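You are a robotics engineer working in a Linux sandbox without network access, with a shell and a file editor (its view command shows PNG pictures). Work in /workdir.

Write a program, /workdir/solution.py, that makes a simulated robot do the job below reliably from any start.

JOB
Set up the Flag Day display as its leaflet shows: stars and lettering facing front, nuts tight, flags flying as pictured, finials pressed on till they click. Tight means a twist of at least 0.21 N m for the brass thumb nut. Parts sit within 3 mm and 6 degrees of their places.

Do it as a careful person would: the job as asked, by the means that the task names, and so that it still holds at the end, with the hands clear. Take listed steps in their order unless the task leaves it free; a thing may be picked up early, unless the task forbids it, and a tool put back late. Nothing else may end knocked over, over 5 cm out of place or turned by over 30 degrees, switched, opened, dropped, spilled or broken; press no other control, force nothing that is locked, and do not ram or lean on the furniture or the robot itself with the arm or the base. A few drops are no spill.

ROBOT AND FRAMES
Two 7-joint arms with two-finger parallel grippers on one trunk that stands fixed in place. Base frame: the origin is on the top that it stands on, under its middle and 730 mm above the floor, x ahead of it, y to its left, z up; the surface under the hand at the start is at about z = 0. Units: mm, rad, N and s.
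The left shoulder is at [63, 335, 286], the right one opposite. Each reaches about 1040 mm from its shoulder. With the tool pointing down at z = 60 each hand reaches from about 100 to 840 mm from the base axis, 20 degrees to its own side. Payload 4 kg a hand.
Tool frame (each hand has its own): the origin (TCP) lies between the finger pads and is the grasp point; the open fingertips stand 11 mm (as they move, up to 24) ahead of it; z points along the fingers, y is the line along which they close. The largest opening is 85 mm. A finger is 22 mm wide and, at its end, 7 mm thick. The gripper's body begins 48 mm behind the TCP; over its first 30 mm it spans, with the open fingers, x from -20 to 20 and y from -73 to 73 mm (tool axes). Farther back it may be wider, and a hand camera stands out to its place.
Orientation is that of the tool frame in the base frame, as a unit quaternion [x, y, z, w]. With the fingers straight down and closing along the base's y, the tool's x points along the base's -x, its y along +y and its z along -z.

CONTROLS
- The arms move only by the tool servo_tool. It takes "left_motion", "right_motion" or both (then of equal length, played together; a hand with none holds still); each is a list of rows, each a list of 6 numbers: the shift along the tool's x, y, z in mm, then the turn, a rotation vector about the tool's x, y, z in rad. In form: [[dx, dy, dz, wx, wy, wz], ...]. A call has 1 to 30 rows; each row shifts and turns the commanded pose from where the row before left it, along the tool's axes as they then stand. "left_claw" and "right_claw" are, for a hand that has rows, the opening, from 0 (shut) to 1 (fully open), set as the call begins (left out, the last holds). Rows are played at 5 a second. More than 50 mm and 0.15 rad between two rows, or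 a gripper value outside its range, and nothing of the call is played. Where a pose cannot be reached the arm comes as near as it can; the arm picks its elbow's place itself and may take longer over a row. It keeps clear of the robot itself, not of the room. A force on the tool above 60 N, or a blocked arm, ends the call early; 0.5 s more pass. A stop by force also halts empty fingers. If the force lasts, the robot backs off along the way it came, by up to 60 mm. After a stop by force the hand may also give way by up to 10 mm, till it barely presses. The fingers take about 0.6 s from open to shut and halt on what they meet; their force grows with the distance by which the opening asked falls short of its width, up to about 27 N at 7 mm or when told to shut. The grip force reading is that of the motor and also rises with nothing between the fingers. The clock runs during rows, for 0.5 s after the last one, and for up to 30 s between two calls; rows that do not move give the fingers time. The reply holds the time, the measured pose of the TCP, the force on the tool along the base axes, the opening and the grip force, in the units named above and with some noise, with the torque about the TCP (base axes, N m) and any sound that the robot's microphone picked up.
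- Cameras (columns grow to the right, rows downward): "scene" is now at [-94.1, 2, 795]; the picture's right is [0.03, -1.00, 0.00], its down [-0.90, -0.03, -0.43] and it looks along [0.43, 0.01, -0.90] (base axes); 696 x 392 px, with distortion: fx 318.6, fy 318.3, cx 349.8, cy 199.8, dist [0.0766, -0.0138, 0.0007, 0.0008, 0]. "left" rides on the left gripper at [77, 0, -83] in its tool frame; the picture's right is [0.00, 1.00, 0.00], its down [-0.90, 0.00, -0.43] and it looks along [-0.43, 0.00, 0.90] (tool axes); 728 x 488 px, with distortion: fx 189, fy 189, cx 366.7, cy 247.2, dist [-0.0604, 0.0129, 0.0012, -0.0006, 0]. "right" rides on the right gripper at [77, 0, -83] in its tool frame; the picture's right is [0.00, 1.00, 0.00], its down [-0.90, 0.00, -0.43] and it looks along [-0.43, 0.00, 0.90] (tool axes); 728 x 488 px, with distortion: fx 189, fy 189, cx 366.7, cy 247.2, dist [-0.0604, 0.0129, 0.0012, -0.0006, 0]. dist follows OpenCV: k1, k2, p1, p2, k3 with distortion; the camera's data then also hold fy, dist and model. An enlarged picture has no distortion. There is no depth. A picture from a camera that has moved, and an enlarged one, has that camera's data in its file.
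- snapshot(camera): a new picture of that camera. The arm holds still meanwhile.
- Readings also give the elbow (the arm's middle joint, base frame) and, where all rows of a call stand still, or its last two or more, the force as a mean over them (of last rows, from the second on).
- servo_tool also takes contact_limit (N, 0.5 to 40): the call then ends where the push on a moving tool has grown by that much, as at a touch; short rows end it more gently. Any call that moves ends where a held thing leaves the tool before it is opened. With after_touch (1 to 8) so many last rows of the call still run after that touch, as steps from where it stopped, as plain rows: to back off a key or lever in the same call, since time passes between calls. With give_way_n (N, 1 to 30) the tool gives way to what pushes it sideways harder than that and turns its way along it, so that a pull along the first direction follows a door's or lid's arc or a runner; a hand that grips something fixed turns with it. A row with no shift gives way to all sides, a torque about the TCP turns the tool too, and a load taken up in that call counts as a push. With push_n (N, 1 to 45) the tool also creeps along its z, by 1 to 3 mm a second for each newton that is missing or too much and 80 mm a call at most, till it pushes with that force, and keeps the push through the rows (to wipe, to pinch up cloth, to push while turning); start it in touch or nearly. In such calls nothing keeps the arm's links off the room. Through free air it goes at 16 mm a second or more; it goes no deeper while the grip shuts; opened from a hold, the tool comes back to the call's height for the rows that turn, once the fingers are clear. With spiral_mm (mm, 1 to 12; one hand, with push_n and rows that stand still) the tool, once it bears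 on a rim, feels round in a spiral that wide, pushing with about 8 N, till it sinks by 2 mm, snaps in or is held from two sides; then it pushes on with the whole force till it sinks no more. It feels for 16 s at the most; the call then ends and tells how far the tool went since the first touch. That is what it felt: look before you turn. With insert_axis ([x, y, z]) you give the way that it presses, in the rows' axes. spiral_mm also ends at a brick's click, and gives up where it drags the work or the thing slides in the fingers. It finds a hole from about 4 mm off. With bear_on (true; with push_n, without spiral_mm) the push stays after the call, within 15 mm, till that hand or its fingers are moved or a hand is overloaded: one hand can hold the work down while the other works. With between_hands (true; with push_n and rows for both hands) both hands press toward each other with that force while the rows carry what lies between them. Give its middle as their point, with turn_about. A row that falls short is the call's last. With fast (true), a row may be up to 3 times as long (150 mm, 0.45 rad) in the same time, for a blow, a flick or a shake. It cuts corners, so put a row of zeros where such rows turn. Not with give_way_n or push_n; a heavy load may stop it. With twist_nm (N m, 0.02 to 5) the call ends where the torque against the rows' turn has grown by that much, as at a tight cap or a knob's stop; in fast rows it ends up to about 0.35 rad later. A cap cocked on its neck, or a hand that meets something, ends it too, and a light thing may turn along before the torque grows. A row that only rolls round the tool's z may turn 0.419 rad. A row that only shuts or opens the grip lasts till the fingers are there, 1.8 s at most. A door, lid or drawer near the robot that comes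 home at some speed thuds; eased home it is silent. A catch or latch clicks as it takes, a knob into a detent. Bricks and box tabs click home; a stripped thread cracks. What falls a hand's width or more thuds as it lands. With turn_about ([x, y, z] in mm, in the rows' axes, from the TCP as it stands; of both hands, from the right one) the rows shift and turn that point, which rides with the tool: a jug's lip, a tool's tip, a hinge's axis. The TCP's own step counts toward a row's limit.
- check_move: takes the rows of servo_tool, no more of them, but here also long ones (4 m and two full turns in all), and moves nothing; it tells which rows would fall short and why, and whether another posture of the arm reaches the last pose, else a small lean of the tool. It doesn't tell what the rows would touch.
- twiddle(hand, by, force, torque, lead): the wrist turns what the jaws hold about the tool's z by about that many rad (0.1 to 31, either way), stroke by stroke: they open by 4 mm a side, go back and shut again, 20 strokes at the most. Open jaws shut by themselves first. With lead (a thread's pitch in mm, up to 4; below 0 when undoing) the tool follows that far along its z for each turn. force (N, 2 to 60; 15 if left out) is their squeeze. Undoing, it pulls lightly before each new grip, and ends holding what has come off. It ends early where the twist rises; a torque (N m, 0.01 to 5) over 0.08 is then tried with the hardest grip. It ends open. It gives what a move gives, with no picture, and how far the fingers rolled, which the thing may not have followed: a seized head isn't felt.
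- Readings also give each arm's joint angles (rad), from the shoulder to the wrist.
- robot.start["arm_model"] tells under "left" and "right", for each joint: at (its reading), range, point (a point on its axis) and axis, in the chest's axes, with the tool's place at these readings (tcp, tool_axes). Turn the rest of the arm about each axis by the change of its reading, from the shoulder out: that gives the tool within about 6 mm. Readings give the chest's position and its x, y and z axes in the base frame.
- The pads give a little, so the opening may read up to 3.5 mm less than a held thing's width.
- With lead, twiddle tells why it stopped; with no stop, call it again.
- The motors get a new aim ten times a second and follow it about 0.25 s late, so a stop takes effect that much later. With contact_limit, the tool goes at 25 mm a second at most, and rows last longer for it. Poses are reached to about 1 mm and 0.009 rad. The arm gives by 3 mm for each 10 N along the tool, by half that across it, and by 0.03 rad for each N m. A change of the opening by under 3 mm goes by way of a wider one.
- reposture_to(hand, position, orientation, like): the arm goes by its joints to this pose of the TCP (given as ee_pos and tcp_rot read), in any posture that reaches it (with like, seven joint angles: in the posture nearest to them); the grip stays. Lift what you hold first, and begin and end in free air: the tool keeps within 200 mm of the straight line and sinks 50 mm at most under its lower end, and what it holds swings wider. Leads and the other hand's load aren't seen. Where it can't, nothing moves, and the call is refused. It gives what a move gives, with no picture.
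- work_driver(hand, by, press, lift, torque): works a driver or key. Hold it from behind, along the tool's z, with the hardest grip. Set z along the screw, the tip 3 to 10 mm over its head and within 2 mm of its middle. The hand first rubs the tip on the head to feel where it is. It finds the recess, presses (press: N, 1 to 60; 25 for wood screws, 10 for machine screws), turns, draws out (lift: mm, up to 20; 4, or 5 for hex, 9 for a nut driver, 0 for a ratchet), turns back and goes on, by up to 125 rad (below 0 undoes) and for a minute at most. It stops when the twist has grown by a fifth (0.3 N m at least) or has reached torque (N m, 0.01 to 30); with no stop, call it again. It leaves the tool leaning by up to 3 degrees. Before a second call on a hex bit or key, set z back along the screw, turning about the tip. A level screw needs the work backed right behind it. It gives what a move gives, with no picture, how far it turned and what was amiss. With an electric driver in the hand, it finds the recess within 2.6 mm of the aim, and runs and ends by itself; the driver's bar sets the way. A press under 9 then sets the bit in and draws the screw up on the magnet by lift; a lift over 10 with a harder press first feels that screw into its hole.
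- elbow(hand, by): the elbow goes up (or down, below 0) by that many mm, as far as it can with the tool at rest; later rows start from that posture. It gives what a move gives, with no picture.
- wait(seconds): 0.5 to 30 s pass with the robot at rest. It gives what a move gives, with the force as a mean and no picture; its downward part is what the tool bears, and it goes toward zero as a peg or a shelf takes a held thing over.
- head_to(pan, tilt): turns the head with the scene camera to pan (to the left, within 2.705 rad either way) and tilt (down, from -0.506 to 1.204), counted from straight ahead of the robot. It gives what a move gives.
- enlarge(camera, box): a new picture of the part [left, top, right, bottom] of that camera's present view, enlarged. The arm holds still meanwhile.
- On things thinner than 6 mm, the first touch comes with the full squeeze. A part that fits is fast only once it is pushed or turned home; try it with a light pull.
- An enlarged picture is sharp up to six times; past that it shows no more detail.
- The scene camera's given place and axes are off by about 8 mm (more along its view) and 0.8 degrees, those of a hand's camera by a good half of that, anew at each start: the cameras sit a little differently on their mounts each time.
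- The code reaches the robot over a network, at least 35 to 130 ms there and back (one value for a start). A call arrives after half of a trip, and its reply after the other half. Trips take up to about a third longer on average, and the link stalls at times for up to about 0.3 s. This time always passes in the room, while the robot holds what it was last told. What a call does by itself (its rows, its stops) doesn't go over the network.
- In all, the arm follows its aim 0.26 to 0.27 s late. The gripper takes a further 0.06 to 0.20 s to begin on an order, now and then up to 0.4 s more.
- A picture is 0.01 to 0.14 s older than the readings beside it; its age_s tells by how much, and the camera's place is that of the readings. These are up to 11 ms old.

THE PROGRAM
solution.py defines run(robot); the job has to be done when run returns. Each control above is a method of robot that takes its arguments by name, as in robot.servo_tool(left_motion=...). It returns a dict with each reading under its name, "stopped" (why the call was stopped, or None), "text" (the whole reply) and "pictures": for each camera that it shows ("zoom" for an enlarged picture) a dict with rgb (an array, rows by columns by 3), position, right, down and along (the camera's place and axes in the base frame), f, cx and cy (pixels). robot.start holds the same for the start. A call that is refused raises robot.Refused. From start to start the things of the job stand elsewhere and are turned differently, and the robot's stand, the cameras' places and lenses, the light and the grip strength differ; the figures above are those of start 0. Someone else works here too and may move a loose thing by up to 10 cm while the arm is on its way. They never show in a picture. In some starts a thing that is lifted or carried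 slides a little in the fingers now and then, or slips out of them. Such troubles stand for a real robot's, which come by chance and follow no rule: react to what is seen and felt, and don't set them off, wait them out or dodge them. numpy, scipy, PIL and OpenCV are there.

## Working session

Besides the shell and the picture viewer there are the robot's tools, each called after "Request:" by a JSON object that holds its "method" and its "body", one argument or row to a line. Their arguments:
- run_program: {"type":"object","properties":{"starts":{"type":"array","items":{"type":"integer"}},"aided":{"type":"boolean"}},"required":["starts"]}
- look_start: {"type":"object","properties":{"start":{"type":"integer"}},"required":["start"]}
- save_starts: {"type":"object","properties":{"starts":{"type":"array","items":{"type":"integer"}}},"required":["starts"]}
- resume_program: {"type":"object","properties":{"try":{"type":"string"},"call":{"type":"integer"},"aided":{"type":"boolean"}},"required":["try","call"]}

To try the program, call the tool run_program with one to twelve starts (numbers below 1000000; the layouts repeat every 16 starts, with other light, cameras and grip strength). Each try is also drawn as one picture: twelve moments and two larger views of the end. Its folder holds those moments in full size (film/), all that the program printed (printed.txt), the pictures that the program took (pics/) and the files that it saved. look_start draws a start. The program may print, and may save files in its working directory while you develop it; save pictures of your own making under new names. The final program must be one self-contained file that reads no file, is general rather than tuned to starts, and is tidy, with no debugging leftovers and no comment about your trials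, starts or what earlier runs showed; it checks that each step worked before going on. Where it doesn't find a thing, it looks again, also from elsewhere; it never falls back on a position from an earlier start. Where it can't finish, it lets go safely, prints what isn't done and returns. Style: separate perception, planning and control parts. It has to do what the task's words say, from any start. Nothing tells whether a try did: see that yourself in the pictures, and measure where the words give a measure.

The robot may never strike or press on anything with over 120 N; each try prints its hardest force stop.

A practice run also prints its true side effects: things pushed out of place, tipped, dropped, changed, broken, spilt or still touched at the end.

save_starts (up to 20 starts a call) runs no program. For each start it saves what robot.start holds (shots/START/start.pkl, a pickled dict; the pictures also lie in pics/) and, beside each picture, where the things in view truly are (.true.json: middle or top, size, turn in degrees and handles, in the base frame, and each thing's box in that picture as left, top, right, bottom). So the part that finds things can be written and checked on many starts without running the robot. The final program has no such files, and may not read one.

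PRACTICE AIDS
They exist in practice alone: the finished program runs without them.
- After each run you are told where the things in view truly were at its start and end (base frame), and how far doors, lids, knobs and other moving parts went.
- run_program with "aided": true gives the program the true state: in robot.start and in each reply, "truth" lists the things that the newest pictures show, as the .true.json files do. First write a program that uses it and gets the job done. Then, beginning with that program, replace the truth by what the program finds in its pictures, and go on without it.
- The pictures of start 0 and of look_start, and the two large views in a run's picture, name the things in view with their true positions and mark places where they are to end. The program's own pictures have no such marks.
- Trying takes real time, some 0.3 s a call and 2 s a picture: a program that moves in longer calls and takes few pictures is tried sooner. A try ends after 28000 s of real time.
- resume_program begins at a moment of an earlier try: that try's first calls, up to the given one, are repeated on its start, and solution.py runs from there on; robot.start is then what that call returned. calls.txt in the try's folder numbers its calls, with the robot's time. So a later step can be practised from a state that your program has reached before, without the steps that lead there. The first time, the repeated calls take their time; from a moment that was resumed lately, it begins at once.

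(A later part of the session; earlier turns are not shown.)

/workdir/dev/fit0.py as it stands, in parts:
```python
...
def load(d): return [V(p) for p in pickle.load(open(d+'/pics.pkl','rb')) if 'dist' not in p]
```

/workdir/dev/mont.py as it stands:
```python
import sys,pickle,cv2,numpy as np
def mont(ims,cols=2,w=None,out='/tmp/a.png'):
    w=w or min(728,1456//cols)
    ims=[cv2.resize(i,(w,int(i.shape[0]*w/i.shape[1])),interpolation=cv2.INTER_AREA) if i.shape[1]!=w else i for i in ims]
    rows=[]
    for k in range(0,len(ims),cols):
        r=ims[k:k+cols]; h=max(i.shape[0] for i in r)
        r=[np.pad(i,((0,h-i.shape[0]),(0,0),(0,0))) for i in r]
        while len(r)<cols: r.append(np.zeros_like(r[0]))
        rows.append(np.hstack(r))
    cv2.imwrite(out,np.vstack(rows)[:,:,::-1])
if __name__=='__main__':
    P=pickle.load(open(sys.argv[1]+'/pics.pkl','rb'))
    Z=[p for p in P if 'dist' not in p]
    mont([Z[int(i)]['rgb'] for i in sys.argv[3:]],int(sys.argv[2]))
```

```bash
mkdir -p /workdir/src; cd /workdir/src; cat > a_models.py <<'E'
"""Sets up the Flag Day display in the order of its leaflet.

Parts of this file: geometry, models of the kit, perception, planning, control, the job.
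Lengths are in mm and angles in rad; a pose is a 4 x 4 matrix, in the base frame unless said otherwise.
"""
from dataclasses import dataclass, field
from itertools import product

import cv2
import numpy as np
from scipy.spatial.transform import Rotation

# ======================================================================================
# Geometry
# ======================================================================================

X, Y, Z = np.eye(3)
DEG = np.pi / 180


def frame(position=(0, 0, 0), rotation=np.eye(3)):
    pose = np.eye(4)
    pose[:3, :3], pose[:3, 3] = rotation, position
    return pose


def shift(x=0.0, y=0.0, z=0.0):
    return frame((x, y, z))


def turn(vector):
    return frame(rotation=cv2.Rodrigues(np.asarray(vector, float))[0])


def nudge(twist):
    """The pose for three shifts and a rotation vector."""
    return shift(*twist[:3]) @ turn(twist[3:6])


def inverse(pose):
    return frame(-pose[:3, :3].T @ pose[:3, 3], pose[:3, :3].T)


def carry(pose, points):
    return np.asarray(points, float) @ pose[:3, :3].T + pose[:3, 3]


def rotation_vector(pose):
    return Rotation.from_matrix(pose[:3, :3]).as_rotvec()


def angle_between(a, b):
    return np.linalg.norm(rotation_vector(inverse(a) @ b))


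def distance(a, b):
    return np.linalg.norm(a[:3, 3] - b[:3, 3])


def blend(a, b, share):
    """The pose at that share of the straight way from a to b."""
    rotation = (a @ turn(share * rotation_vector(inverse(a) @ b)))[:3, :3]
    return frame(a[:3, 3] + share * (b[:3, 3] - a[:3, 3]), rotation)


def from_axes(position, axes):
    left, _, right = np.linalg.svd(np.transpose(axes))
    return frame(position, left @ right)


def on_table(x, y, yaw=0.0):
    return shift(x, y) @ turn(yaw * Z)


def heading(pose):
    return np.arctan2(pose[1, 0], pose[0, 0])


def unit(vector):
    return vector / (np.linalg.norm(vector, axis=-1, keepdims=True) + 1e-12)


@dataclass
class Box:
    pose: np.ndarray
    half: np.ndarray

    @staticmethod
    def spanning(xs, ys, zs):
        ends = np.array([xs, ys, zs], float)
        return Box(frame(ends.mean(axis=1)), np.abs(ends[:, 1] - ends[:, 0]) / 2)

    def moved(self, pose):
        return Box(pose @ self.pose, self.half)

    def corners(self):
        return carry(self.pose, np.array(list(product((-1, 1), repeat=3))) * self.half)

    def hides(self, eye, points):
        """Which of the points lie behind the box, seen from the eye."""
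        back = inverse(self.pose)
        start = carry(back, eye)
        ray = carry(back, points) - start + 1e-9
        a, b = (-self.half - start) / ray, (self.half - start) / ray
        enter, leave = np.minimum(a, b).max(axis=1), np.maximum(a, b).min(axis=1)
        return (enter < leave) & (leave > 0) & (enter < 0.995)


def ring(radius, z=0.0, count=36):
    angle = np.linspace(0, 2 * np.pi, count, endpoint=False)
    return np.c_[radius * np.cos(angle), radius * np.sin(angle), np.full(count, z)]


def lathe(*profile, count=36):
    """The points of a convex body of revolution, from (z, radius) pairs."""
    return np.vstack([ring(radius, z, count) for z, radius in profile])


def block(xs, ys, zs):
    return Box.spanning(xs, ys, zs).corners()


def balls(radius, xs, ys, zs):
    return np.array([(*centre, radius) for centre in product(xs, ys, zs)], float)


# ======================================================================================
# Models of the kit, the room and the hand
# A part's origin is the middle of its underside; x runs to the display's right, y to its back.
# ======================================================================================

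FOOT_TOP, PLINTH_HEIGHT, EAR_HEIGHT, DOME_RADIUS = 17.7, 12.0, 14.0, 64.0
STUD_X, STUD_Y, STUD_TOP, STUD_HOLE = 98.0, 12.0, 54.0, 3.65
SLOT_Y, SLOT_HALF, SLOT_DEPTH = -40.0, (50.6, 3.3), 12.0
PLAQUE_HEIGHT, HOLDER_FLOOR, HOLDER_TOP = 42.0, 5.0, 21.0
NUT_HEIGHT, FINIAL_HEIGHT, FINIAL_SOCKET = 14.0, 34.0, 10.0
STAFF_RADIUS, SOCKET_RADIUS, SOCKET_DEPTH, RACK_FLOOR, RACK_TOP = 4.0, 4.2, 30.0, 10.0, 36.0
STAFF_LENGTH = {"white": 180.0, "blue": 165.0, "red": 150.0}
BANNER_LENGTH, BANNER_HEIGHT, BANNER_DROP = 74.0, 48.0, 16.0
LEAFLET_HALF, LEAFLET_SLANT, LEAFLET_LEAN = 210.0, 297.0, 25 * DEG

# The arch's sockets in the leaflet's order: staff colour, lean to the right, y. Banners fly to the side they lean to.
SOCKETS = [("white", 0.0, 15.0), ("blue", 22 * DEG, 0.0), ("blue", -22 * DEG, 0.0),
           ("red", 44 * DEG, -15.0), ("red", -44 * DEG, -15.0)]


def socket_mouth(lean, y):
    """A socket's mouth in the arch's frame, with z out of the socket and x the way its banner flies."""
    return shift(y=y) @ turn(lean * Y) @ shift(z=DOME_RADIUS) @ turn((np.pi if lean < 0 else 0.0) * Z)


@dataclass
class Shape:
    """What a kind of thing looks like and how much room it takes, in its own frame."""
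    name: str
    colour: str
    pieces: list                                    # convex point sets that make up its outline
    boxes: list                                     # its bulk as an obstacle
    balls: np.ndarray = None                        # its bulk when carried
    holes: list = field(default_factory=list)       # rims of dark holes, anticlockwise seen from outside
    rests: list = field(default_factory=lambda: [np.eye(4)])   # the ways it can lie on the table
    period: float = 2 * np.pi                       # the turn about z after which its outline repeats


def foot_shape():
    dx, dy = SLOT_HALF
    slot = np.array([(x, SLOT_Y + y, FOOT_TOP) for x, y in ((-dx, -dy), (dx, -dy), (dx, dy), (-dx, dy))])
    studs = [Box.spanning((x - 3, x + 3), (STUD_Y - 3, STUD_Y + 3), (FOOT_TOP, STUD_TOP)) for x in (-STUD_X, STUD_X)]
    body = Box.spanning((-125, 125), (-55, 55), (0, FOOT_TOP))
    return Shape("foot", "iron", [body.corners()], [body] + studs, holes=[slot], period=np.pi)


def stud_holes(z):
    return [ring(STUD_HOLE, z) + (x, 0, 0) for x in (-STUD_X, STUD_X)]


def plinth_shape():
    body = Box.spanning((-116, 116), (-29, 29), (0, PLINTH_HEIGHT))
    return Shape("plinth", "red", [body.corners()], [body], balls(7, np.linspace(-110, 110, 15), (-23, 0, 23), [7]),
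                 stud_holes(PLINTH_HEIGHT), period=np.pi)


def arch_shape():
    angle = np.linspace(0, np.pi, 41)
    dome = np.array([(DOME_RADIUS * np.cos(a), y, DOME_RADIUS * np.sin(a)) for a in angle for y in (-27, 27)])
    ears = Box.spanning((-112, 112), (-18, 18), (0, EAR_HEIGHT))
    steps = [Box.spanning((-x, x), (-27, 27), (0, z)) for x, z in ((64, 28), (55, 44), (44, 56), (28, 64))]
    sockets = [carry(socket_mouth(lean, y), ring(SOCKET_RADIUS, -1.8)) for _, lean, y in SOCKETS]
    bulk = np.vstack([balls(8, np.linspace(-105, 105, 15), (-11, 11), [8]), balls(14, (-48, -16, 16, 48), (-14, 14), [15]),
                      balls(24, (-20, 20), [0], [38])])
    return Shape("arch", "blue", [dome, ears.corners()], [ears] + steps, bulk, stud_holes(EAR_HEIGHT) + sockets,
                 period=np.pi)


def nut_shape():
    return Shape("nut", "gold", [lathe((0, 13.8), (NUT_HEIGHT, 13.8))], [Box.spanning((-12, 12), (-12, 12), (0, NUT_HEIGHT))],
                 balls(7, (-6, 6), (-6, 6), [7]), period=0.0)


def plaque_shape(hidden=0.0):
    body = Box.spanning((-50, 50), (-3, 3), (hidden, PLAQUE_HEIGHT))
    return Shape("plaque", "white", [body.corners()], [body], balls(4, np.linspace(-46, 46, 9), [0], (4, 21, 38)),
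                 rests=[shift(z=HOLDER_FLOOR)], period=np.pi)


def flag_shape(colour):
    top, r = STAFF_LENGTH[colour], STAFF_RADIUS
    staff = lathe((0, r - 1), (1, r), (top - 1, r), (top, r - 1))
    low, high = top - BANNER_DROP - BANNER_HEIGHT, top - BANNER_DROP
    boxes = [Box.spanning((-r, r), (-r, r), (0, top)), Box.spanning((r, r + BANNER_LENGTH), (-2.5, 2.5), (low, high))]
    bulk = np.vstack([balls(r, [0], [0], np.linspace(r, top - r, 16)),
                      balls(4, np.linspace(12, BANNER_LENGTH, 6), [0], np.linspace(low + 4, high - 4, 4))])
    return Shape(colour + " flag", colour, [staff], boxes, bulk, rests=[shift(z=RACK_FLOOR)])


def finial_shape():
    pieces = [lathe((0, 7.0), (11, 7.0)), lathe((11, 7.0), (12.3, 7.7), (13.5, 7.5), (15, 5.5)),
              lathe((16, 5.5), (19.5, 7.9), (22, 7.3), (27, 4.7), (FINIAL_HEIGHT, 1.0))]
    return Shape("finial", "gold", pieces, [Box.spanning((-7, 7), (-7, 7), (0, FINIAL_HEIGHT))],
                 balls(7, [0], [0], (7, 17, 27)), period=0.0)


def leaflet_shape():
    sheet = Box.spanning((-LEAFLET_HALF, LEAFLET_HALF), (0, 3), (0, LEAFLET_SLANT)).moved(turn(-LEAFLET_LEAN * X))
    prop = Box.spanning((-LEAFLET_HALF, LEAFLET_HALF), (70, 190), (0, 150))
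    return Shape("leaflet", "white", [sheet.corners()], [sheet, prop])


FOOT, PLINTH, ARCH, NUT, FINIAL, LEAFLET = (make() for make in (foot_shape, plinth_shape, arch_shape, nut_shape,
                                                                finial_shape, leaflet_shape))
PLAQUE, PLAQUE_IN_HOLDER = plaque_shape(), plaque_shape(HOLDER_TOP - HOLDER_FLOOR)
FLAGS = {colour: flag_shape(colour) for colour in STAFF_LENGTH}

TOOL_DOWN = turn(np.pi * Y)
FULL_OPENING = 85.0
TRUNK = [Box.spanning((-50, 50), (-50, 50), (0, 45)), Box.spanning((-110, 92), (-27, 27), (60, 112)),
         Box.spanning((-18, 18), (-18, 18), (0, 720)).moved(shift(-8, 0, 110) @ turn(-16 * DEG * Y)),
         Box.spanning((-220, -50), (-70, 70), (740, 900))]


def fingertip(opening):
    """How far the fingertips stand ahead of the TCP."""
    return np.interp(opening, (0, 15, 29, 45, 59, 72, 85), (24.3, 24.4, 23.7, 21.8, 19.0, 15.5, 11.0))


def hand_balls(opening):
    """The bulk of the gripper with its cameras, in the tool frame; the first twelve balls are the fingertips."""
    tip, y = fingertip(opening), opening / 2

    def pair(radius, xs, side, zs):
        return balls(radius, xs, (-side, side), zs)

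    return np.vstack([pair(3.5, (-7.5, 0, 7.5), y + 3.5, (tip - 3.5, tip - 9)), pair(6, (-5, 5), y + 6, (tip - 14, tip - 25)),
                      pair(8, (-4, 4), y + 9, [tip - 37]), pair(13, [0], y + 14, [tip - 53]),
                      pair(15, [0], 33 + y / 2, [tip - 75]), pair(17, [0], 47 + y / 4, [-72]), pair(21, [0], 14, [-69]),
                      pair(17, [-42], 10, (-93, -114)), pair(25, [81], 8, [-101]), pair(27, [55], 26, [-160]),
                      balls(41, [0], [0], (-108, -140))])


def hand_boxes(opening):
    """What the hand hides from its own camera, in the tool frame."""
    tip, y = fingertip(opening), opening / 2
    boxes = [Box.spanning((-21, 21), (-45, 45), (-85, -48))]
    for side in (-1, 1):
        boxes.append(Box.spanning((-12, 12), (side * (y + 0.3), side * (y + 13)), (tip - 40, tip + 0.7)))
        boxes.append(Box.spanning((-19, 19), (side * (y + 0.3), side * (y + 40)), (-80, tip - 33)))
    return boxes
E
cat > b_perception.py <<'E'


# ======================================================================================
# Perception
# ======================================================================================

def ramp(value, off, on):
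    return np.clip((value - off) / (on - off), 0, 1)


# Colour classes, from the logarithms of red/green, blue/green and brightness relative to the table's wood.
COLOURS = {
    "gold": lambda r, b, light: ramp(b, -0.33, -0.55) * ramp(r, 0.7, 0.5),
    "red": lambda r, b, light: ramp(r, 0.35, 0.65),
    "blue": lambda r, b, light: ramp(b, 0.4, 0.6) * ramp(r, 0.2, 0.05) * ramp(light, 0.1, -0.2),
    "iron": lambda r, b, light: ramp(b, 0.05, 0.18) * ramp(b, 0.6, 0.45) * ramp(np.abs(r + 0.15), 0.35, 0.2)
    * ramp(light, -0.2, -0.45),
    "white": lambda r, b, light: ramp(b - r, 0.06, 0.2) * ramp(b, 0.5, 0.38) * ramp(light, -0.7, -0.45)
    * ramp(r, -0.45, -0.3),
}


class View:
    """A picture as a pinhole camera sees it, with that camera's pose."""

    def __init__(self, picture, pose):
        self.rgb, self.pose = np.ascontiguousarray(picture["rgb"]), pose
        self.f, self.centre = picture["f"], np.array([picture["cx"], picture["cy"]])
        if "dist" in picture:
            lens = np.array([[self.f, 0, picture["cx"]], [0, picture["fy"], picture["cy"]], [0, 0, 1]])
            flat = np.array([[self.f, 0, picture["cx"]], [0, self.f, picture["cy"]], [0, 0, 1]])
            self.rgb = cv2.undistort(self.rgb, lens, np.asarray(picture["dist"], float), None, flat)
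        self.size = np.array(self.rgb.shape[1::-1])
        self.smooth = cv2.GaussianBlur(self.rgb.astype(np.float32), (0, 0), 0.8)
        self.wood = None        # the table's colour in this camera
        self.tool = None        # the tool's pose, for a hand camera
        self.screens = []       # boxes that hide what lies behind them
        self._classes = {}

    @property
    def eye(self):
        return self.pose[:3, 3]

    def pinhole(self, local):
        return local[..., :2] / np.maximum(local[..., 2:], 1.0) * self.f + self.centre

    def project(self, points):
        return self.pinhole(carry(inverse(self.pose), points))

    def depth(self, points):
        return carry(inverse(self.pose), points)[..., 2]

    def ground(self, pixel, z):
        """The point at height z that the pixel shows."""
        ray = self.pose[:3, :3] @ np.append((np.asarray(pixel) - self.centre) / self.f, 1.0)
        return self.eye + ray * (z - self.eye[2]) / min(ray[2], -1e-3)

    def within(self, pixels, border=3):
        return ((pixels >= border) & (pixels < self.size - 1 - border)).all(axis=-1)

    def shows(self, points):
        shown = self.within(self.project(points)) & (self.depth(points) > 10)
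        for box in self.screens:
            shown &= ~box.hides(self.eye, points)
        return shown

    def tints(self):
        logs = np.log((self.smooth + 3) / (self.wood + 3)).astype(np.float32)
        return logs[..., 0] - logs[..., 1], logs[..., 2] - logs[..., 1], logs[..., 1]

    def likeness(self, colour):
        if colour not in self._classes:
            self._classes[colour] = COLOURS[colour](*self.tints()).astype(np.float32)
        return self._classes[colour]

    def evidence(self, colour):
        """+1 where a pixel has the colour, -1 where it has not, 0 where the view is blocked."""
        signed = 2 * self.likeness(colour) - 1
        for box in self.screens:
            if self.depth(box.corners()).min() > 5:
                paint(signed, [self.project(box.corners())], 0.0)
        return signed


def sample(image, pixels):
    pixels = np.asarray(pixels, np.float32)
    grid = pixels.reshape(-1, pixels.shape[-2], 2)
    values = cv2.remap(image, grid, None, cv2.INTER_LINEAR, borderMode=cv2.BORDER_CONSTANT)
    return values.reshape(pixels.shape[:-1] + image.shape[2:])


def paint(image, pixel_sets, value):
    for pixels in pixel_sets:
        hull = cv2.convexHull(np.clip(pixels * 8, -3e5, 3e5).round().astype(np.int32))
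        cv2.fillConvexPoly(image, hull, value, shift=3)
    return image


def wood_colour(view):
    """The table's colour: the median of the wood-like pixels in front of the robot."""
    points = np.array(list(product(range(120, 560, 8), range(-350, 350, 8), [0])), float)
    colours = sample(view.smooth, view.project(points[view.shows(points)])) + 1
    red, blue = np.log(colours[:, 0] / colours[:, 1]), np.log(colours[:, 2] / colours[:, 1])
    warmth = np.where((colours[:, 1] > 45) & (red < 0.6), red - blue, 0.0)
    typical = np.percentile(warmth, 75)
    return np.median(colours[np.abs(warmth - typical) < 0.08], axis=0)


# ---- Fitting a shape's edges to pictures ----

def walk(corners, pixels, spacing):
    """Points and directions along a closed polygon, about that many pixels apart."""
    lengths = np.minimum(np.linalg.norm(np.roll(pixels, -1, axis=0) - pixels, axis=1), 1500.0)
    ends = np.cumsum(lengths)
    marks = np.linspace(0, ends[-1], max(8, int(ends[-1] / spacing)), endpoint=False) + 0.4 * spacing
    side = np.minimum(np.searchsorted(ends, marks), len(ends) - 1)
    steps = (np.roll(corners, -1, axis=0) - corners)[side]
    share = 1 - (ends[side] - marks) / (lengths[side] + 1e-9)
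    return corners[side] + steps * np.clip(share, 0, 1)[:, None], unit(steps)


def visible_edges(shape, local, view):
    """Points of the outline and of the holes' rims in the shape's frame, their outward directions in the picture,
    and which of them belong to holes. local is the shape's pose in the camera's frame."""
    def pixels_of(points):
        return view.pinhole(carry(local, points))

    def trace(loop, spacing):
        points, along = walk(loop, pixels_of(loop), spacing)
        tangent = unit(pixels_of(points + 0.05 * along) - pixels_of(points))
        winding = np.sign(cv2.contourArea(pixels_of(loop).astype(np.float32), oriented=True))
        return points, winding * np.c_[tangent[:, 1], -tangent[:, 0]]

    loops = [piece[cv2.convexHull(pixels_of(piece).astype(np.float32), returnPoints=False).ravel()]
             for piece in shape.pieces]
    cover = paint(np.zeros(view.size[::-1], np.uint8), [pixels_of(loop) for loop in loops], 255)
    found = []
    for loop in loops:
        points, normals = trace(loop, 5.0)
        outer = sample(cover, pixels_of(points) + 2.5 * normals) < 60
        found.append((points[outer], normals[outer], np.zeros(outer.sum(), bool)))
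    eye = inverse(local)[:3, 3]
    for rim in shape.holes:
        facing = unit(np.cross(rim[1] - rim[0], rim[2] - rim[1])) @ unit(eye - rim[0])
        if facing > 0.6:
            points, normals = trace(rim, 4.0)
            found.append((points, normals, np.ones(len(points), bool)))
    points, normals, is_hole = (np.concatenate(column) for column in zip(*found))
    shown = view.shows(carry(view.pose @ local, points))
    return points[shown], normals[shown], is_hole[shown]


def find_edges(view, colour, pixels, normals, is_hole, reach):
    """For each pixel, how far along its normal the picture's edge lies, and whether there is one."""
    offsets = np.arange(-reach - 3, reach + 3.01, 0.5)
    line = pixels[:, None] + offsets[None, :, None] * normals[:, None]
    across = np.c_[-normals[:, 1], normals[:, 0]][:, None]
    profile = sum(sample(view.smooth, line + k * across) for k in (-1.2, 0, 1.2)) / 3
    likeness = sample(view.likeness(colour), line)
    change = profile[:, 4:] - profile[:, :-4]
    slope = np.where(is_hole[:, None], np.maximum(change.sum(axis=2), 0) / np.sqrt(3), np.linalg.norm(change, axis=2))
    middle = slope[:, 4:-4]
    peak = (middle >= slope[:, 3:-5]) & (middle >= slope[:, 5:-3]) & (middle > 4)
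    inside, outside = likeness[:, :-12], likeness[:, 12:]
    fitting = np.where(is_hole[:, None], 1 / (1 + profile[:, :-12].mean(axis=2) / 15), (0.1 + inside) * (1.15 - outside))
    score = peak * np.sqrt(middle) * fitting * np.exp(-0.5 * (offsets[6:-6] / (0.8 * reach)) ** 2)
    rows, best = np.arange(len(pixels)), score.argmax(axis=1)
    before, at, after = (slope[rows, best + 4 + k] for k in (-2, 0, 2))
    fine = np.clip(0.5 * (before - after) / np.minimum(before - 2 * at + after, -1e-6), -0.5, 0.5)
    return offsets[6:-6][best] + fine, (score[rows, best] > 0) & (is_hole | (inside[rows, best] > 0.2))


@dataclass
class Fit:
    values: np.ndarray      # the fitted parameters
    spread: np.ndarray      # their standard errors
    support: float          # the share of the visible edge that the pictures confirm
    count: int              # the number of confirmed edge points
    pose: np.ndarray = None

    def holds(self, support=0.6):
        return self.support >= support and self.count >= 15


def align(shape, views, local_pose, sigma, reach):
    """Finds the parameters for which the shape's edges meet those of the pictures.
    local_pose(values, view) is the shape's pose in the camera's frame; sigma is each parameter's prior spread, and
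    reach is how many mm the edges may be off at first."""
    sigma = np.asarray(sigma, float)
    free = np.flatnonzero(sigma)
    values, normal = np.zeros(len(sigma)), np.eye(len(free))
    errors, total = np.zeros(0), 0
    for share in (1.0, 1.0, 0.5, 0.25, 0.0, 0.0, 0.0):
        matches, total = [], 0
        for view in views:
            local = local_pose(values, view)
            points, normals, is_hole = visible_edges(shape, local, view)
            total += len(points)
            if len(points):
                placed = carry(local, points)
                pixels = view.pinhole(placed)
                span = int(np.clip(share * reach * view.f / np.median(placed[:, 2]), 3, 70))
                offset, good = find_edges(view, shape.colour, pixels, normals, is_hole, span)
                matches.append((view, points[good], (pixels + offset[:, None] * normals)[good], normals[good], span))
        if sum(len(match[1]) for match in matches) < 8:
            return Fit(values, sigma, 0.0, 0)

        def misses(trial):
            return np.concatenate([((view.pinhole(carry(local_pose(trial, view), points)) - goal) * normals).sum(axis=1)
                                   for view, points, goal, normals, _ in matches])

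        scale = np.concatenate([np.full(len(match[1]), max(0.5, match[4] / 6)) for match in matches])
        errors = misses(values)
        slopes = np.array([(misses(values + 1e-4 * sigma * (np.arange(len(sigma)) == k)) - errors) / 1e-4 for k in free]).T
        for loosen in (4, 2, 1, 1, 1):
            weights = 1 / (1 + (errors / (loosen * scale)) ** 2) / (2 * scale) ** 2
            normal = slopes.T @ (slopes * weights[:, None]) + np.eye(len(free))
            step = -np.linalg.solve(normal, slopes.T @ (weights * errors) + values[free] / sigma[free])
            values[free] += step * sigma[free]
            errors = errors + slopes @ step
    spread = sigma.copy()
    spread[free] *= np.sqrt(np.diag(np.linalg.inv(normal)))
    count = int((np.abs(errors) < 1.5).sum())
    return Fit(values, spread, count / max(total, 1), count)


def fit_pose(shape, views, guess, axes, sigma, reach):
    """Refines a pose by shifts along and turns about the given axes."""
    rest = inverse(axes) @ guess
    fit = align(shape, views, lambda values, view: inverse(view.pose) @ axes @ nudge(values) @ rest, sigma, reach)
    fit.pose = axes @ nudge(fit.values) @ rest
    return fit


def fit_on_table(shape, views, guess, reach):
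    spin = 0.3 if shape.period or guess[2, 2] < 0.9 else 0.0
    return fit_pose(shape, views, guess, frame(guess[:3, 3]), (30, 30, 0, 0, 0, spin), reach)


def fit_mount(views, mount, foot):
    """The camera's true place on the hand and the foot's pose, from pictures of the foot taken from several sides."""
    def local_pose(values, view):
        return inverse(view.tool @ mount @ nudge(values[6:])) @ foot @ nudge(values)

    fit = align(FOOT, views, local_pose, (30, 30, 0, 0, 0, 0.2, 10, 10, 10, 0.03, 0.03, 0.03), 14)
    fit.pose = foot @ nudge(fit.values)
    return fit, mount @ nudge(fit.values[6:])


# ---- Finding things whose place is not known ----

def match_outline(view, signed, shape, pose):
    """Slides the shape's outline over the evidence near that pose.
    Returns the best pose, how many pixels it explains, and how well it is filled and set off from its surroundings."""
    centre = np.vstack(shape.pieces).mean(axis=0)
    for _ in range(2):
        outlines = [view.project(carry(pose, piece)) for piece in shape.pieces]
        low, high = np.vstack(outlines).min(axis=0), np.vstack(outlines).max(axis=0)
        zoom = min(1.0, 64 / (high - low).max())
        rim, slack = 3, int(0.45 * zoom * (high - low).max()) + 2
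        size = np.ceil((high - low) * zoom).astype(int) + 2 * rim + 1
        body = paint(np.zeros(size[::-1], np.float32), [(points - low) * zoom + rim for points in outlines], 1.0)
        halo = cv2.dilate(body, np.ones((2 * rim + 1,) * 2)) - cv2.dilate(body, np.ones((3, 3)))
        warp = np.c_[zoom * np.eye(2), rim + slack - zoom * low]
        patch = cv2.warpAffine(signed, warp, tuple(int(n) for n in size + 2 * slack))
        filled, around = (cv2.matchTemplate(patch, kernel / max(kernel.sum(), 1), cv2.TM_CCORR) for kernel in (body, halo))
        row, column = np.unravel_index((filled - 0.5 * around).argmax(), filled.shape)
        middle = carry(pose, centre)
        moved = view.ground(view.project(middle) + (np.array([column, row]) - slack) / zoom, middle[2])
        pose = shift(*(moved - middle)) @ pose
    return pose, filled[row, column] * body.sum() / zoom ** 2, filled[row, column], -around[row, column]


def find_on_table(view, shapes, allowed=lambda point: True):
    """All things of these shapes, which share a colour, that the view shows lying on the table: (shape, fit) pairs."""
    signed, found = view.evidence(shapes[0].colour), []
    if shapes[0].colour == "white":
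        signed = cv2.morphologyEx(signed, cv2.MORPH_CLOSE, np.ones((5, 5)))
    for _ in range(2):
        count, labels, stats, centres = cv2.connectedComponentsWithStats((signed > 0.2).astype(np.uint8))
        known = len(found)
        for blob in sorted(range(1, count), key=lambda k: -stats[k, cv2.CC_STAT_AREA])[:25]:
            trials = []
            for shape in shapes:
                trials += [(shape, *match_outline(view, signed, shape, pose))
                           for pose in guesses_for(view, shape, centres[blob], stats[blob, cv2.CC_STAT_AREA], allowed)]
            trials = [trial for trial in trials if trial[3] > 0.4 and trial[4] > 0.25]
            for shape, pose, *_ in sorted(trials, key=lambda trial: -trial[2] * (1 + trial[4]))[:2]:
                fit = fit_on_table(shape, [view], pose, 8 if shape.period else 3)
                if fit.holds(0.5):
                    found.append((shape, fit))
                    paint(signed, [view.project(carry(fit.pose, 1.1 * piece)) for piece in shape.pieces], -0.3)
                    break
        if len(found) == known:
            break
    return found


def guesses_for(view, shape, pixel, area, allowed):
    """Poses of the shape that would give a blob of about that area at that pixel."""
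    points = np.vstack(shape.pieces)
    for rest in shape.rests:
        middle = carry(rest, points.mean(axis=0))
        spot = view.ground(pixel, middle[2])
        if area < 12 or not allowed(spot):
            continue
        period = shape.period if rest[2, 2] > 0.9 else 2 * np.pi
        for yaw in np.arange(0, period + 1e-3 * (period == 0), 12 * DEG):
            pose = on_table(spot[0], spot[1], yaw) @ shift(-middle[0], -middle[1]) @ rest
            if view.depth(carry(pose, points)).min() > 20:
                full = cv2.contourArea(cv2.convexHull(view.project(carry(pose, points)).astype(np.float32)))
                if 0.3 < area / max(full, 1) < 3:
                    yield pose


def vote(views, colour, inside, outside, xs, ys):
    """For each shift (x, y) of two point sets, how well the first has the colour and the second has not."""
    grid = np.stack(np.meshgrid(xs, ys, [0.0], indexing="ij"), axis=-1)[:, :, 0]
    score = np.zeros(grid.shape[:2])
    for view in views:
        signed = view.evidence(colour)
        for points, sign in ((inside, 1), (outside, -1)):
            for point in points:
                score += sign * sample(signed, view.project(grid + point)) / len(points)
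    return score / (2 * len(views))


def find_leaflets(view):
    """The poses of the leaflets that lean at the back of the table."""
    lean, found = turn(-LEAFLET_LEAN * X), []
    along, up = np.linspace(-0.95, 0.95, 10) * LEAFLET_HALF, np.linspace(10, 90, 5)
    inside, outside = ([(x, 0, gap) for x in along] + [(side * (LEAFLET_HALF - gap), 0, z) for side in (-1, 1) for z in up]
                       for gap in (6, -9))
    xs, ys, yaws = np.arange(300, 760, 5.0), np.arange(-600, 1100, 8.0), np.arange(-114, -65, 3) * DEG
    scores = np.array([vote([view], "white", carry(turn(yaw * Z) @ lean, inside), carry(turn(yaw * Z) @ lean, outside), xs, ys)
                       for yaw in yaws])
    while scores.max() > 0.45:
        k, i, j = np.unravel_index(scores.argmax(), scores.shape)
        found.append(on_table(xs[i], ys[j], yaws[k]))
        scores[:, :, np.abs(ys - ys[j]) < 2 * LEAFLET_HALF] = 0
    return found


def find_staffs(views, colour, xs, ys):
    """The poses of the upright staffs of that colour within the given ranges, the likeliest first."""
    shape, found = FLAGS[colour], []
    heights = np.linspace(RACK_TOP + 5, RACK_FLOOR + STAFF_LENGTH[colour] - 5, 14)
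    bare = heights[heights < RACK_FLOOR + STAFF_LENGTH[colour] - BANNER_DROP - BANNER_HEIGHT]
    scores = 0
    for view in views:
        beside = 11 * unit(np.cross(Z, (xs.mean(), ys.mean(), 0) - view.eye))
        flanks = [z * Z + side * beside for z in bare for side in (-1, 1)]
        scores = scores + vote([view], colour, [z * Z for z in heights], flanks, xs, ys) / len(views)
    for _ in range(5):
        i, j = np.unravel_index(scores.argmax(), scores.shape)
        if scores[i, j] < 0.3:
            break
        fit = fit_racked(shape, views, on_table(xs[i], ys[j], -np.pi / 2) @ shape.rests[0], 7)
        if fit.holds(0.4) and all(distance(fit.pose, other.pose) > 25 for other in found):
            found.append(fit)
        scores[np.hypot(xs[:, None] - xs[i], ys[None] - ys[j]) < 25] = 0
    return sorted(found, key=lambda fit: -fit.count)


def fit_racked(shape, views, guess, reach):
    """A staff that stands in the rack, where it can lean a little."""
    return fit_pose(shape, views, guess, frame(carry(guess, (0, 0, 90))), (15, 15, 0, 0.03, 0.03, 0), reach)


# ---- Which way round things are ----

def brightness_at(views, points):
    """The median brightness at the points, in the views that show them; None if none does."""
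    values = [sample(view.smooth, view.project(points))[view.shows(points)].mean(axis=1) for view in views]
    values = np.concatenate(values)
    return np.median(values) if len(values) else None


def face_by_holes(shape, views, pose):
    """The pose or its half turn, whichever puts the shape's holes on dark spots; None if that is not clear."""
    spots = np.array([rim.mean(axis=0) for rim in shape.holes])
    spots = spots[np.abs(spots[:, 1]) > 5]
    options = [pose, pose @ turn(np.pi * Z)]
    light = [brightness_at(views, carry(option, spots)) for option in options]
    if None in light or min(light) > 0.65 * max(light):
        return None
    return options[int(np.argmin(light))]


def face_by_lettering(views, pose):
    """The plaque's pose or its half turn, whichever has the lettering on the front; None if no face is in sight."""
    face = np.array(list(product(np.linspace(-45, 45, 60), [-3.0], np.linspace(24, 38, 12))))
    options = [pose, pose @ turn(np.pi * Z)]
    sights = [(-option[:3, 1] @ unit(view.eye - option[:3, 3]), k, view) for k, option in enumerate(options)
              for view in views if view.shows(carry(option, face)).mean() > 0.6]
    facing, k, view = max(sights, key=lambda sight: sight[0], default=(0, 0, None))
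    if facing < 0.2:
        return None
    points = carry(options[k], face)
    light = sample(view.tints()[2], view.project(points))[view.shows(points)]
    inked = np.percentile(light, 85) - np.percentile(light, 10) > 0.15
    return options[k if inked else 1 - k]


def banner_stripes(shape):
    """Points on the middle lines of a banner's stripes beside and below its canton, and +1 for red, -1 for white."""
    top = STAFF_LENGTH[shape.colour] - BANNER_DROP
    share, stripe = (grid.ravel() for grid in np.meshgrid(np.linspace(0.04, 0.97, 24), np.arange(13)))
    keep = (share > 0.45) | (stripe > 6)
    share, stripe = share[keep], stripe[keep]
    wave = BANNER_WAVE(share)
    points = np.c_[STAFF_RADIUS + share * BANNER_LENGTH, wave, top - (stripe + 0.5) * BANNER_HEIGHT / 13]
    return points, 1.0 - 2 * (stripe % 2)


def find_banner(shape, views, staff, span):
    """Turns the staff's pose about its axis, by up to span, till the banner's stripes meet those in the pictures.
    Returns that pose and how well they agree, from 0 to 1."""
    points, sign = banner_stripes(shape)
    angles, slides = np.arange(-span, span, 0.5 * DEG), np.arange(-2.0, 2.1, 0.5)
    poses = [staff @ turn(angle * Z) for angle in angles]
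    agreement = np.zeros(len(angles))
    for view in views:
        redness = view.tints()[0]
        placed = np.array([[carry(pose, points + slide * Z) for slide in slides] for pose in poses])
        seen = sample(redness, view.project(placed))
        seen -= seen.mean(axis=-1, keepdims=True)
        agreement = np.maximum(agreement, (unit(seen) @ unit(sign - sign.mean())).max(axis=1))
    return poses[int(agreement.argmax())], agreement.max()
E
cd ../dev; cat > off.py <<'E'
import sys,pickle,glob,time,types
G=types.ModuleType('G'); sys.modules['G']=G
exec(compile(''.join(open(f).read() for f in sorted(glob.glob('/workdir/src/[a-e]_*.py'))),'src','exec'),G.__dict__)
from G import *
from mont import mont
np.set_printoptions(precision=2,suppress=True,linewidth=200)
def overlay(v,items):
    im=v.rgb.copy()
    for shape,pose in items:
        pts,n,h=visible_edges(shape,inverse(v.pose)@pose,v)
        for u,hh in zip(v.project(carry(pose,pts)),h): cv2.circle(im,(int(u[0]*16),int(u[1]*16)),12,(255,255,0) if hh else (0,255,0),-1,cv2.LINE_AA,4)
    return im
def show(T): return '(%.2f %.2f %.2f yaw %.2f tilt %.2f)'%(*T[:3,3],heading(T)/DEG,np.arccos(min(1,abs(T[2,2])))/DEG)
E
cat > t8.py <<'E'
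from off import *
s=pickle.load(open('../shots/0/start.pkl','rb'))
def given(p): return from_axes(p['position'],[p['right'],p['down'],p['along']])
p=s['pictures']['right']; tool=frame(s['right_ee_pos'],Rotation.from_quat(s['right_tcp_rot']).as_matrix()); M0=inverse(tool)@given(p)
P=pickle.load(open('../runs/007_start0/pics.pkl','rb'))
def mk(p,M,wood=None):
    tool=frame(p['tcp'][0],(given(p)@inverse(M0))[:3,:3]); v=View(p,tool@M); v.tool=tool; v.screens=[b.moved(tool) for b in hand_boxes(85)]; v.wood=wood if wood is not None else wood_colour(v); return v
wood=mk(P[5],M0).wood; print(wood)
Z8=[p for p in pickle.load(open('../runs/008_start0/pics.pkl','rb')) if 'dist' not in p]
t=time.time(); vs=[mk(p,M0,wood) for p in Z8[:4]]
fit,M=fit_mount(vs,M0,on_table(352,-64,-100*DEG)); print(fit.support,fit.count,show(fit.pose),fit.values[6:9],fit.values[9:]*1e3,fit.spread[6:9],fit.spread[9:]*1e3,time.time()-t)
vs=[mk(p,M,wood) for p in Z8]; pickle.dump((M0,M,wood),open('m8.pkl','wb'))
ims=[]
for v in [mk(P[6],M,wood),mk(P[7],M,wood),vs[10],vs[11],vs[14],vs[6]]:
    items=[]
    for shapes in ([FOOT],[PLINTH],[ARCH],[NUT,FINIAL],[PLAQUE_IN_HOLDER]):
        t=time.time()
        for sh,f in find_on_table(v,shapes):
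            items.append((sh,f.pose)); e=''
            if sh in(FOOT,ARCH): e=face_by_holes(sh,[v],f.pose); e=e is not None and round(heading(e)/DEG)
            if sh is PLAQUE_IN_HOLDER: e=face_by_lettering([v],f.pose); e=e is not None and round(heading(e)/DEG)
            print('  ',sh.name,show(f.pose),round(f.support,2),f.count,e,round(time.time()-t,2))
    print('--'); ims.append(overlay(v,items))
sv=View(P[0],given(P[0])); sv.wood=wood_colour(sv); t=time.time(); L=find_leaflets(sv); print([show(l) for l in L],time.time()-t)
ims[5]=overlay(sv,[(LEAFLET,l) for l in L])
V2=[vs[15],vs[16]]
for c in FLAGS:
    t=time.time()
    for f in find_staffs(V2,c,np.arange(100,560,2.),np.arange(-500,-150,2.)): print(c,show(f.pose),round(f.support,2),f.count,round(time.time()-t,2))
mont(ims,3)
E
sed -i 's/^@dataclass$/@dataclass(eq=False)/' ../src/*.py; python3 t8.py
```

```text
[144.75 108.18  75.77]
0.9900459418070444 1293 (347.62 -68.23 0.00 yaw -102.45 tilt 0.00) [ 5.02 -1.63 -8.18] [-3.59  9.57  1.48] [0.12 0.19 0.07] [0.73 0.4  0.29] 0.2851734161376953
   foot (347.95 -68.54 0.00 yaw 77.56 tilt 0.00) 0.7 136 -102 0.16
   plinth (264.50 150.43 -0.00 yaw 171.66 tilt 0.00) 0.98 115  0.11
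   arch (235.72 265.00 -0.00 yaw 168.98 tilt 0.00) 0.98 63 False 0.1
   nut (490.92 74.41 -0.00 yaw 0.00 tilt 0.00) 0.65 17  0.07
   nut (487.69 -168.95 0.00 yaw 0.00 tilt 0.00) 0.83 19  0.07
   finial (220.67 73.02 0.00 yaw 0.00 tilt 0.00) 1.0 16  0.07
   plaque (482.21 -38.16 5.00 yaw 100.87 tilt 0.00) 0.62 34 -79 0.65
   plaque (526.24 -131.61 5.00 yaw 87.74 tilt 0.00) 0.88 29 -92 0.66
   plaque (530.67 -19.96 5.00 yaw 87.71 tilt 0.00) 0.84 26 88 0.67
--
   plinth (264.96 150.55 0.00 yaw 171.69 tilt 0.00) 1.0 69  0.1
   arch (235.32 265.21 -0.00 yaw 168.95 tilt 0.00) 0.96 52 False 0.11
   finial (220.52 72.98 0.00 yaw 0.00 tilt 0.00) 1.0 16  0.08
   plaque (-5.71 -143.08 5.00 yaw 89.69 tilt 0.00) 0.74 25 90 0.41
--
--
   plaque (482.47 -38.52 5.00 yaw 100.94 tilt 0.00) 0.93 202 -79 0.25
   plaque (526.93 -41.31 5.00 yaw 87.71 tilt 0.00) 0.76 100 False 0.25
--
--
   plinth (265.06 150.18 0.00 yaw 171.53 tilt 0.00) 1.0 190  0.1
   arch (235.20 264.85 -0.00 yaw 168.86 tilt 0.00) 0.99 310 169 0.12
--
['(540.00 32.00 0.00 yaw -93.00 tilt 0.00)', '(565.00 752.00 0.00 yaw -90.00 tilt 0.00)'] 0.8103048801422119
white (411.77 -269.83 10.06 yaw -90.01 tilt 2.05) 0.79 78 0.29
blue (309.17 -317.25 10.04 yaw -90.01 tilt 1.81) 0.77 88 0.32
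blue (363.59 -302.51 10.02 yaw -90.00 tilt 1.32) 0.82 78 0.32
red (207.34 -360.91 10.10 yaw -90.02 tilt 2.73) 0.75 95 0.24
red (257.71 -340.88 10.04 yaw -90.01 tilt 1.74) 0.78 88 0.24
red (195.11 -396.84 10.02 yaw -90.01 tilt 1.22) 0.68 67 0.24
red (253.16 -368.94 10.01 yaw -90.00 tilt 0.98) 0.52 60 0.24
```

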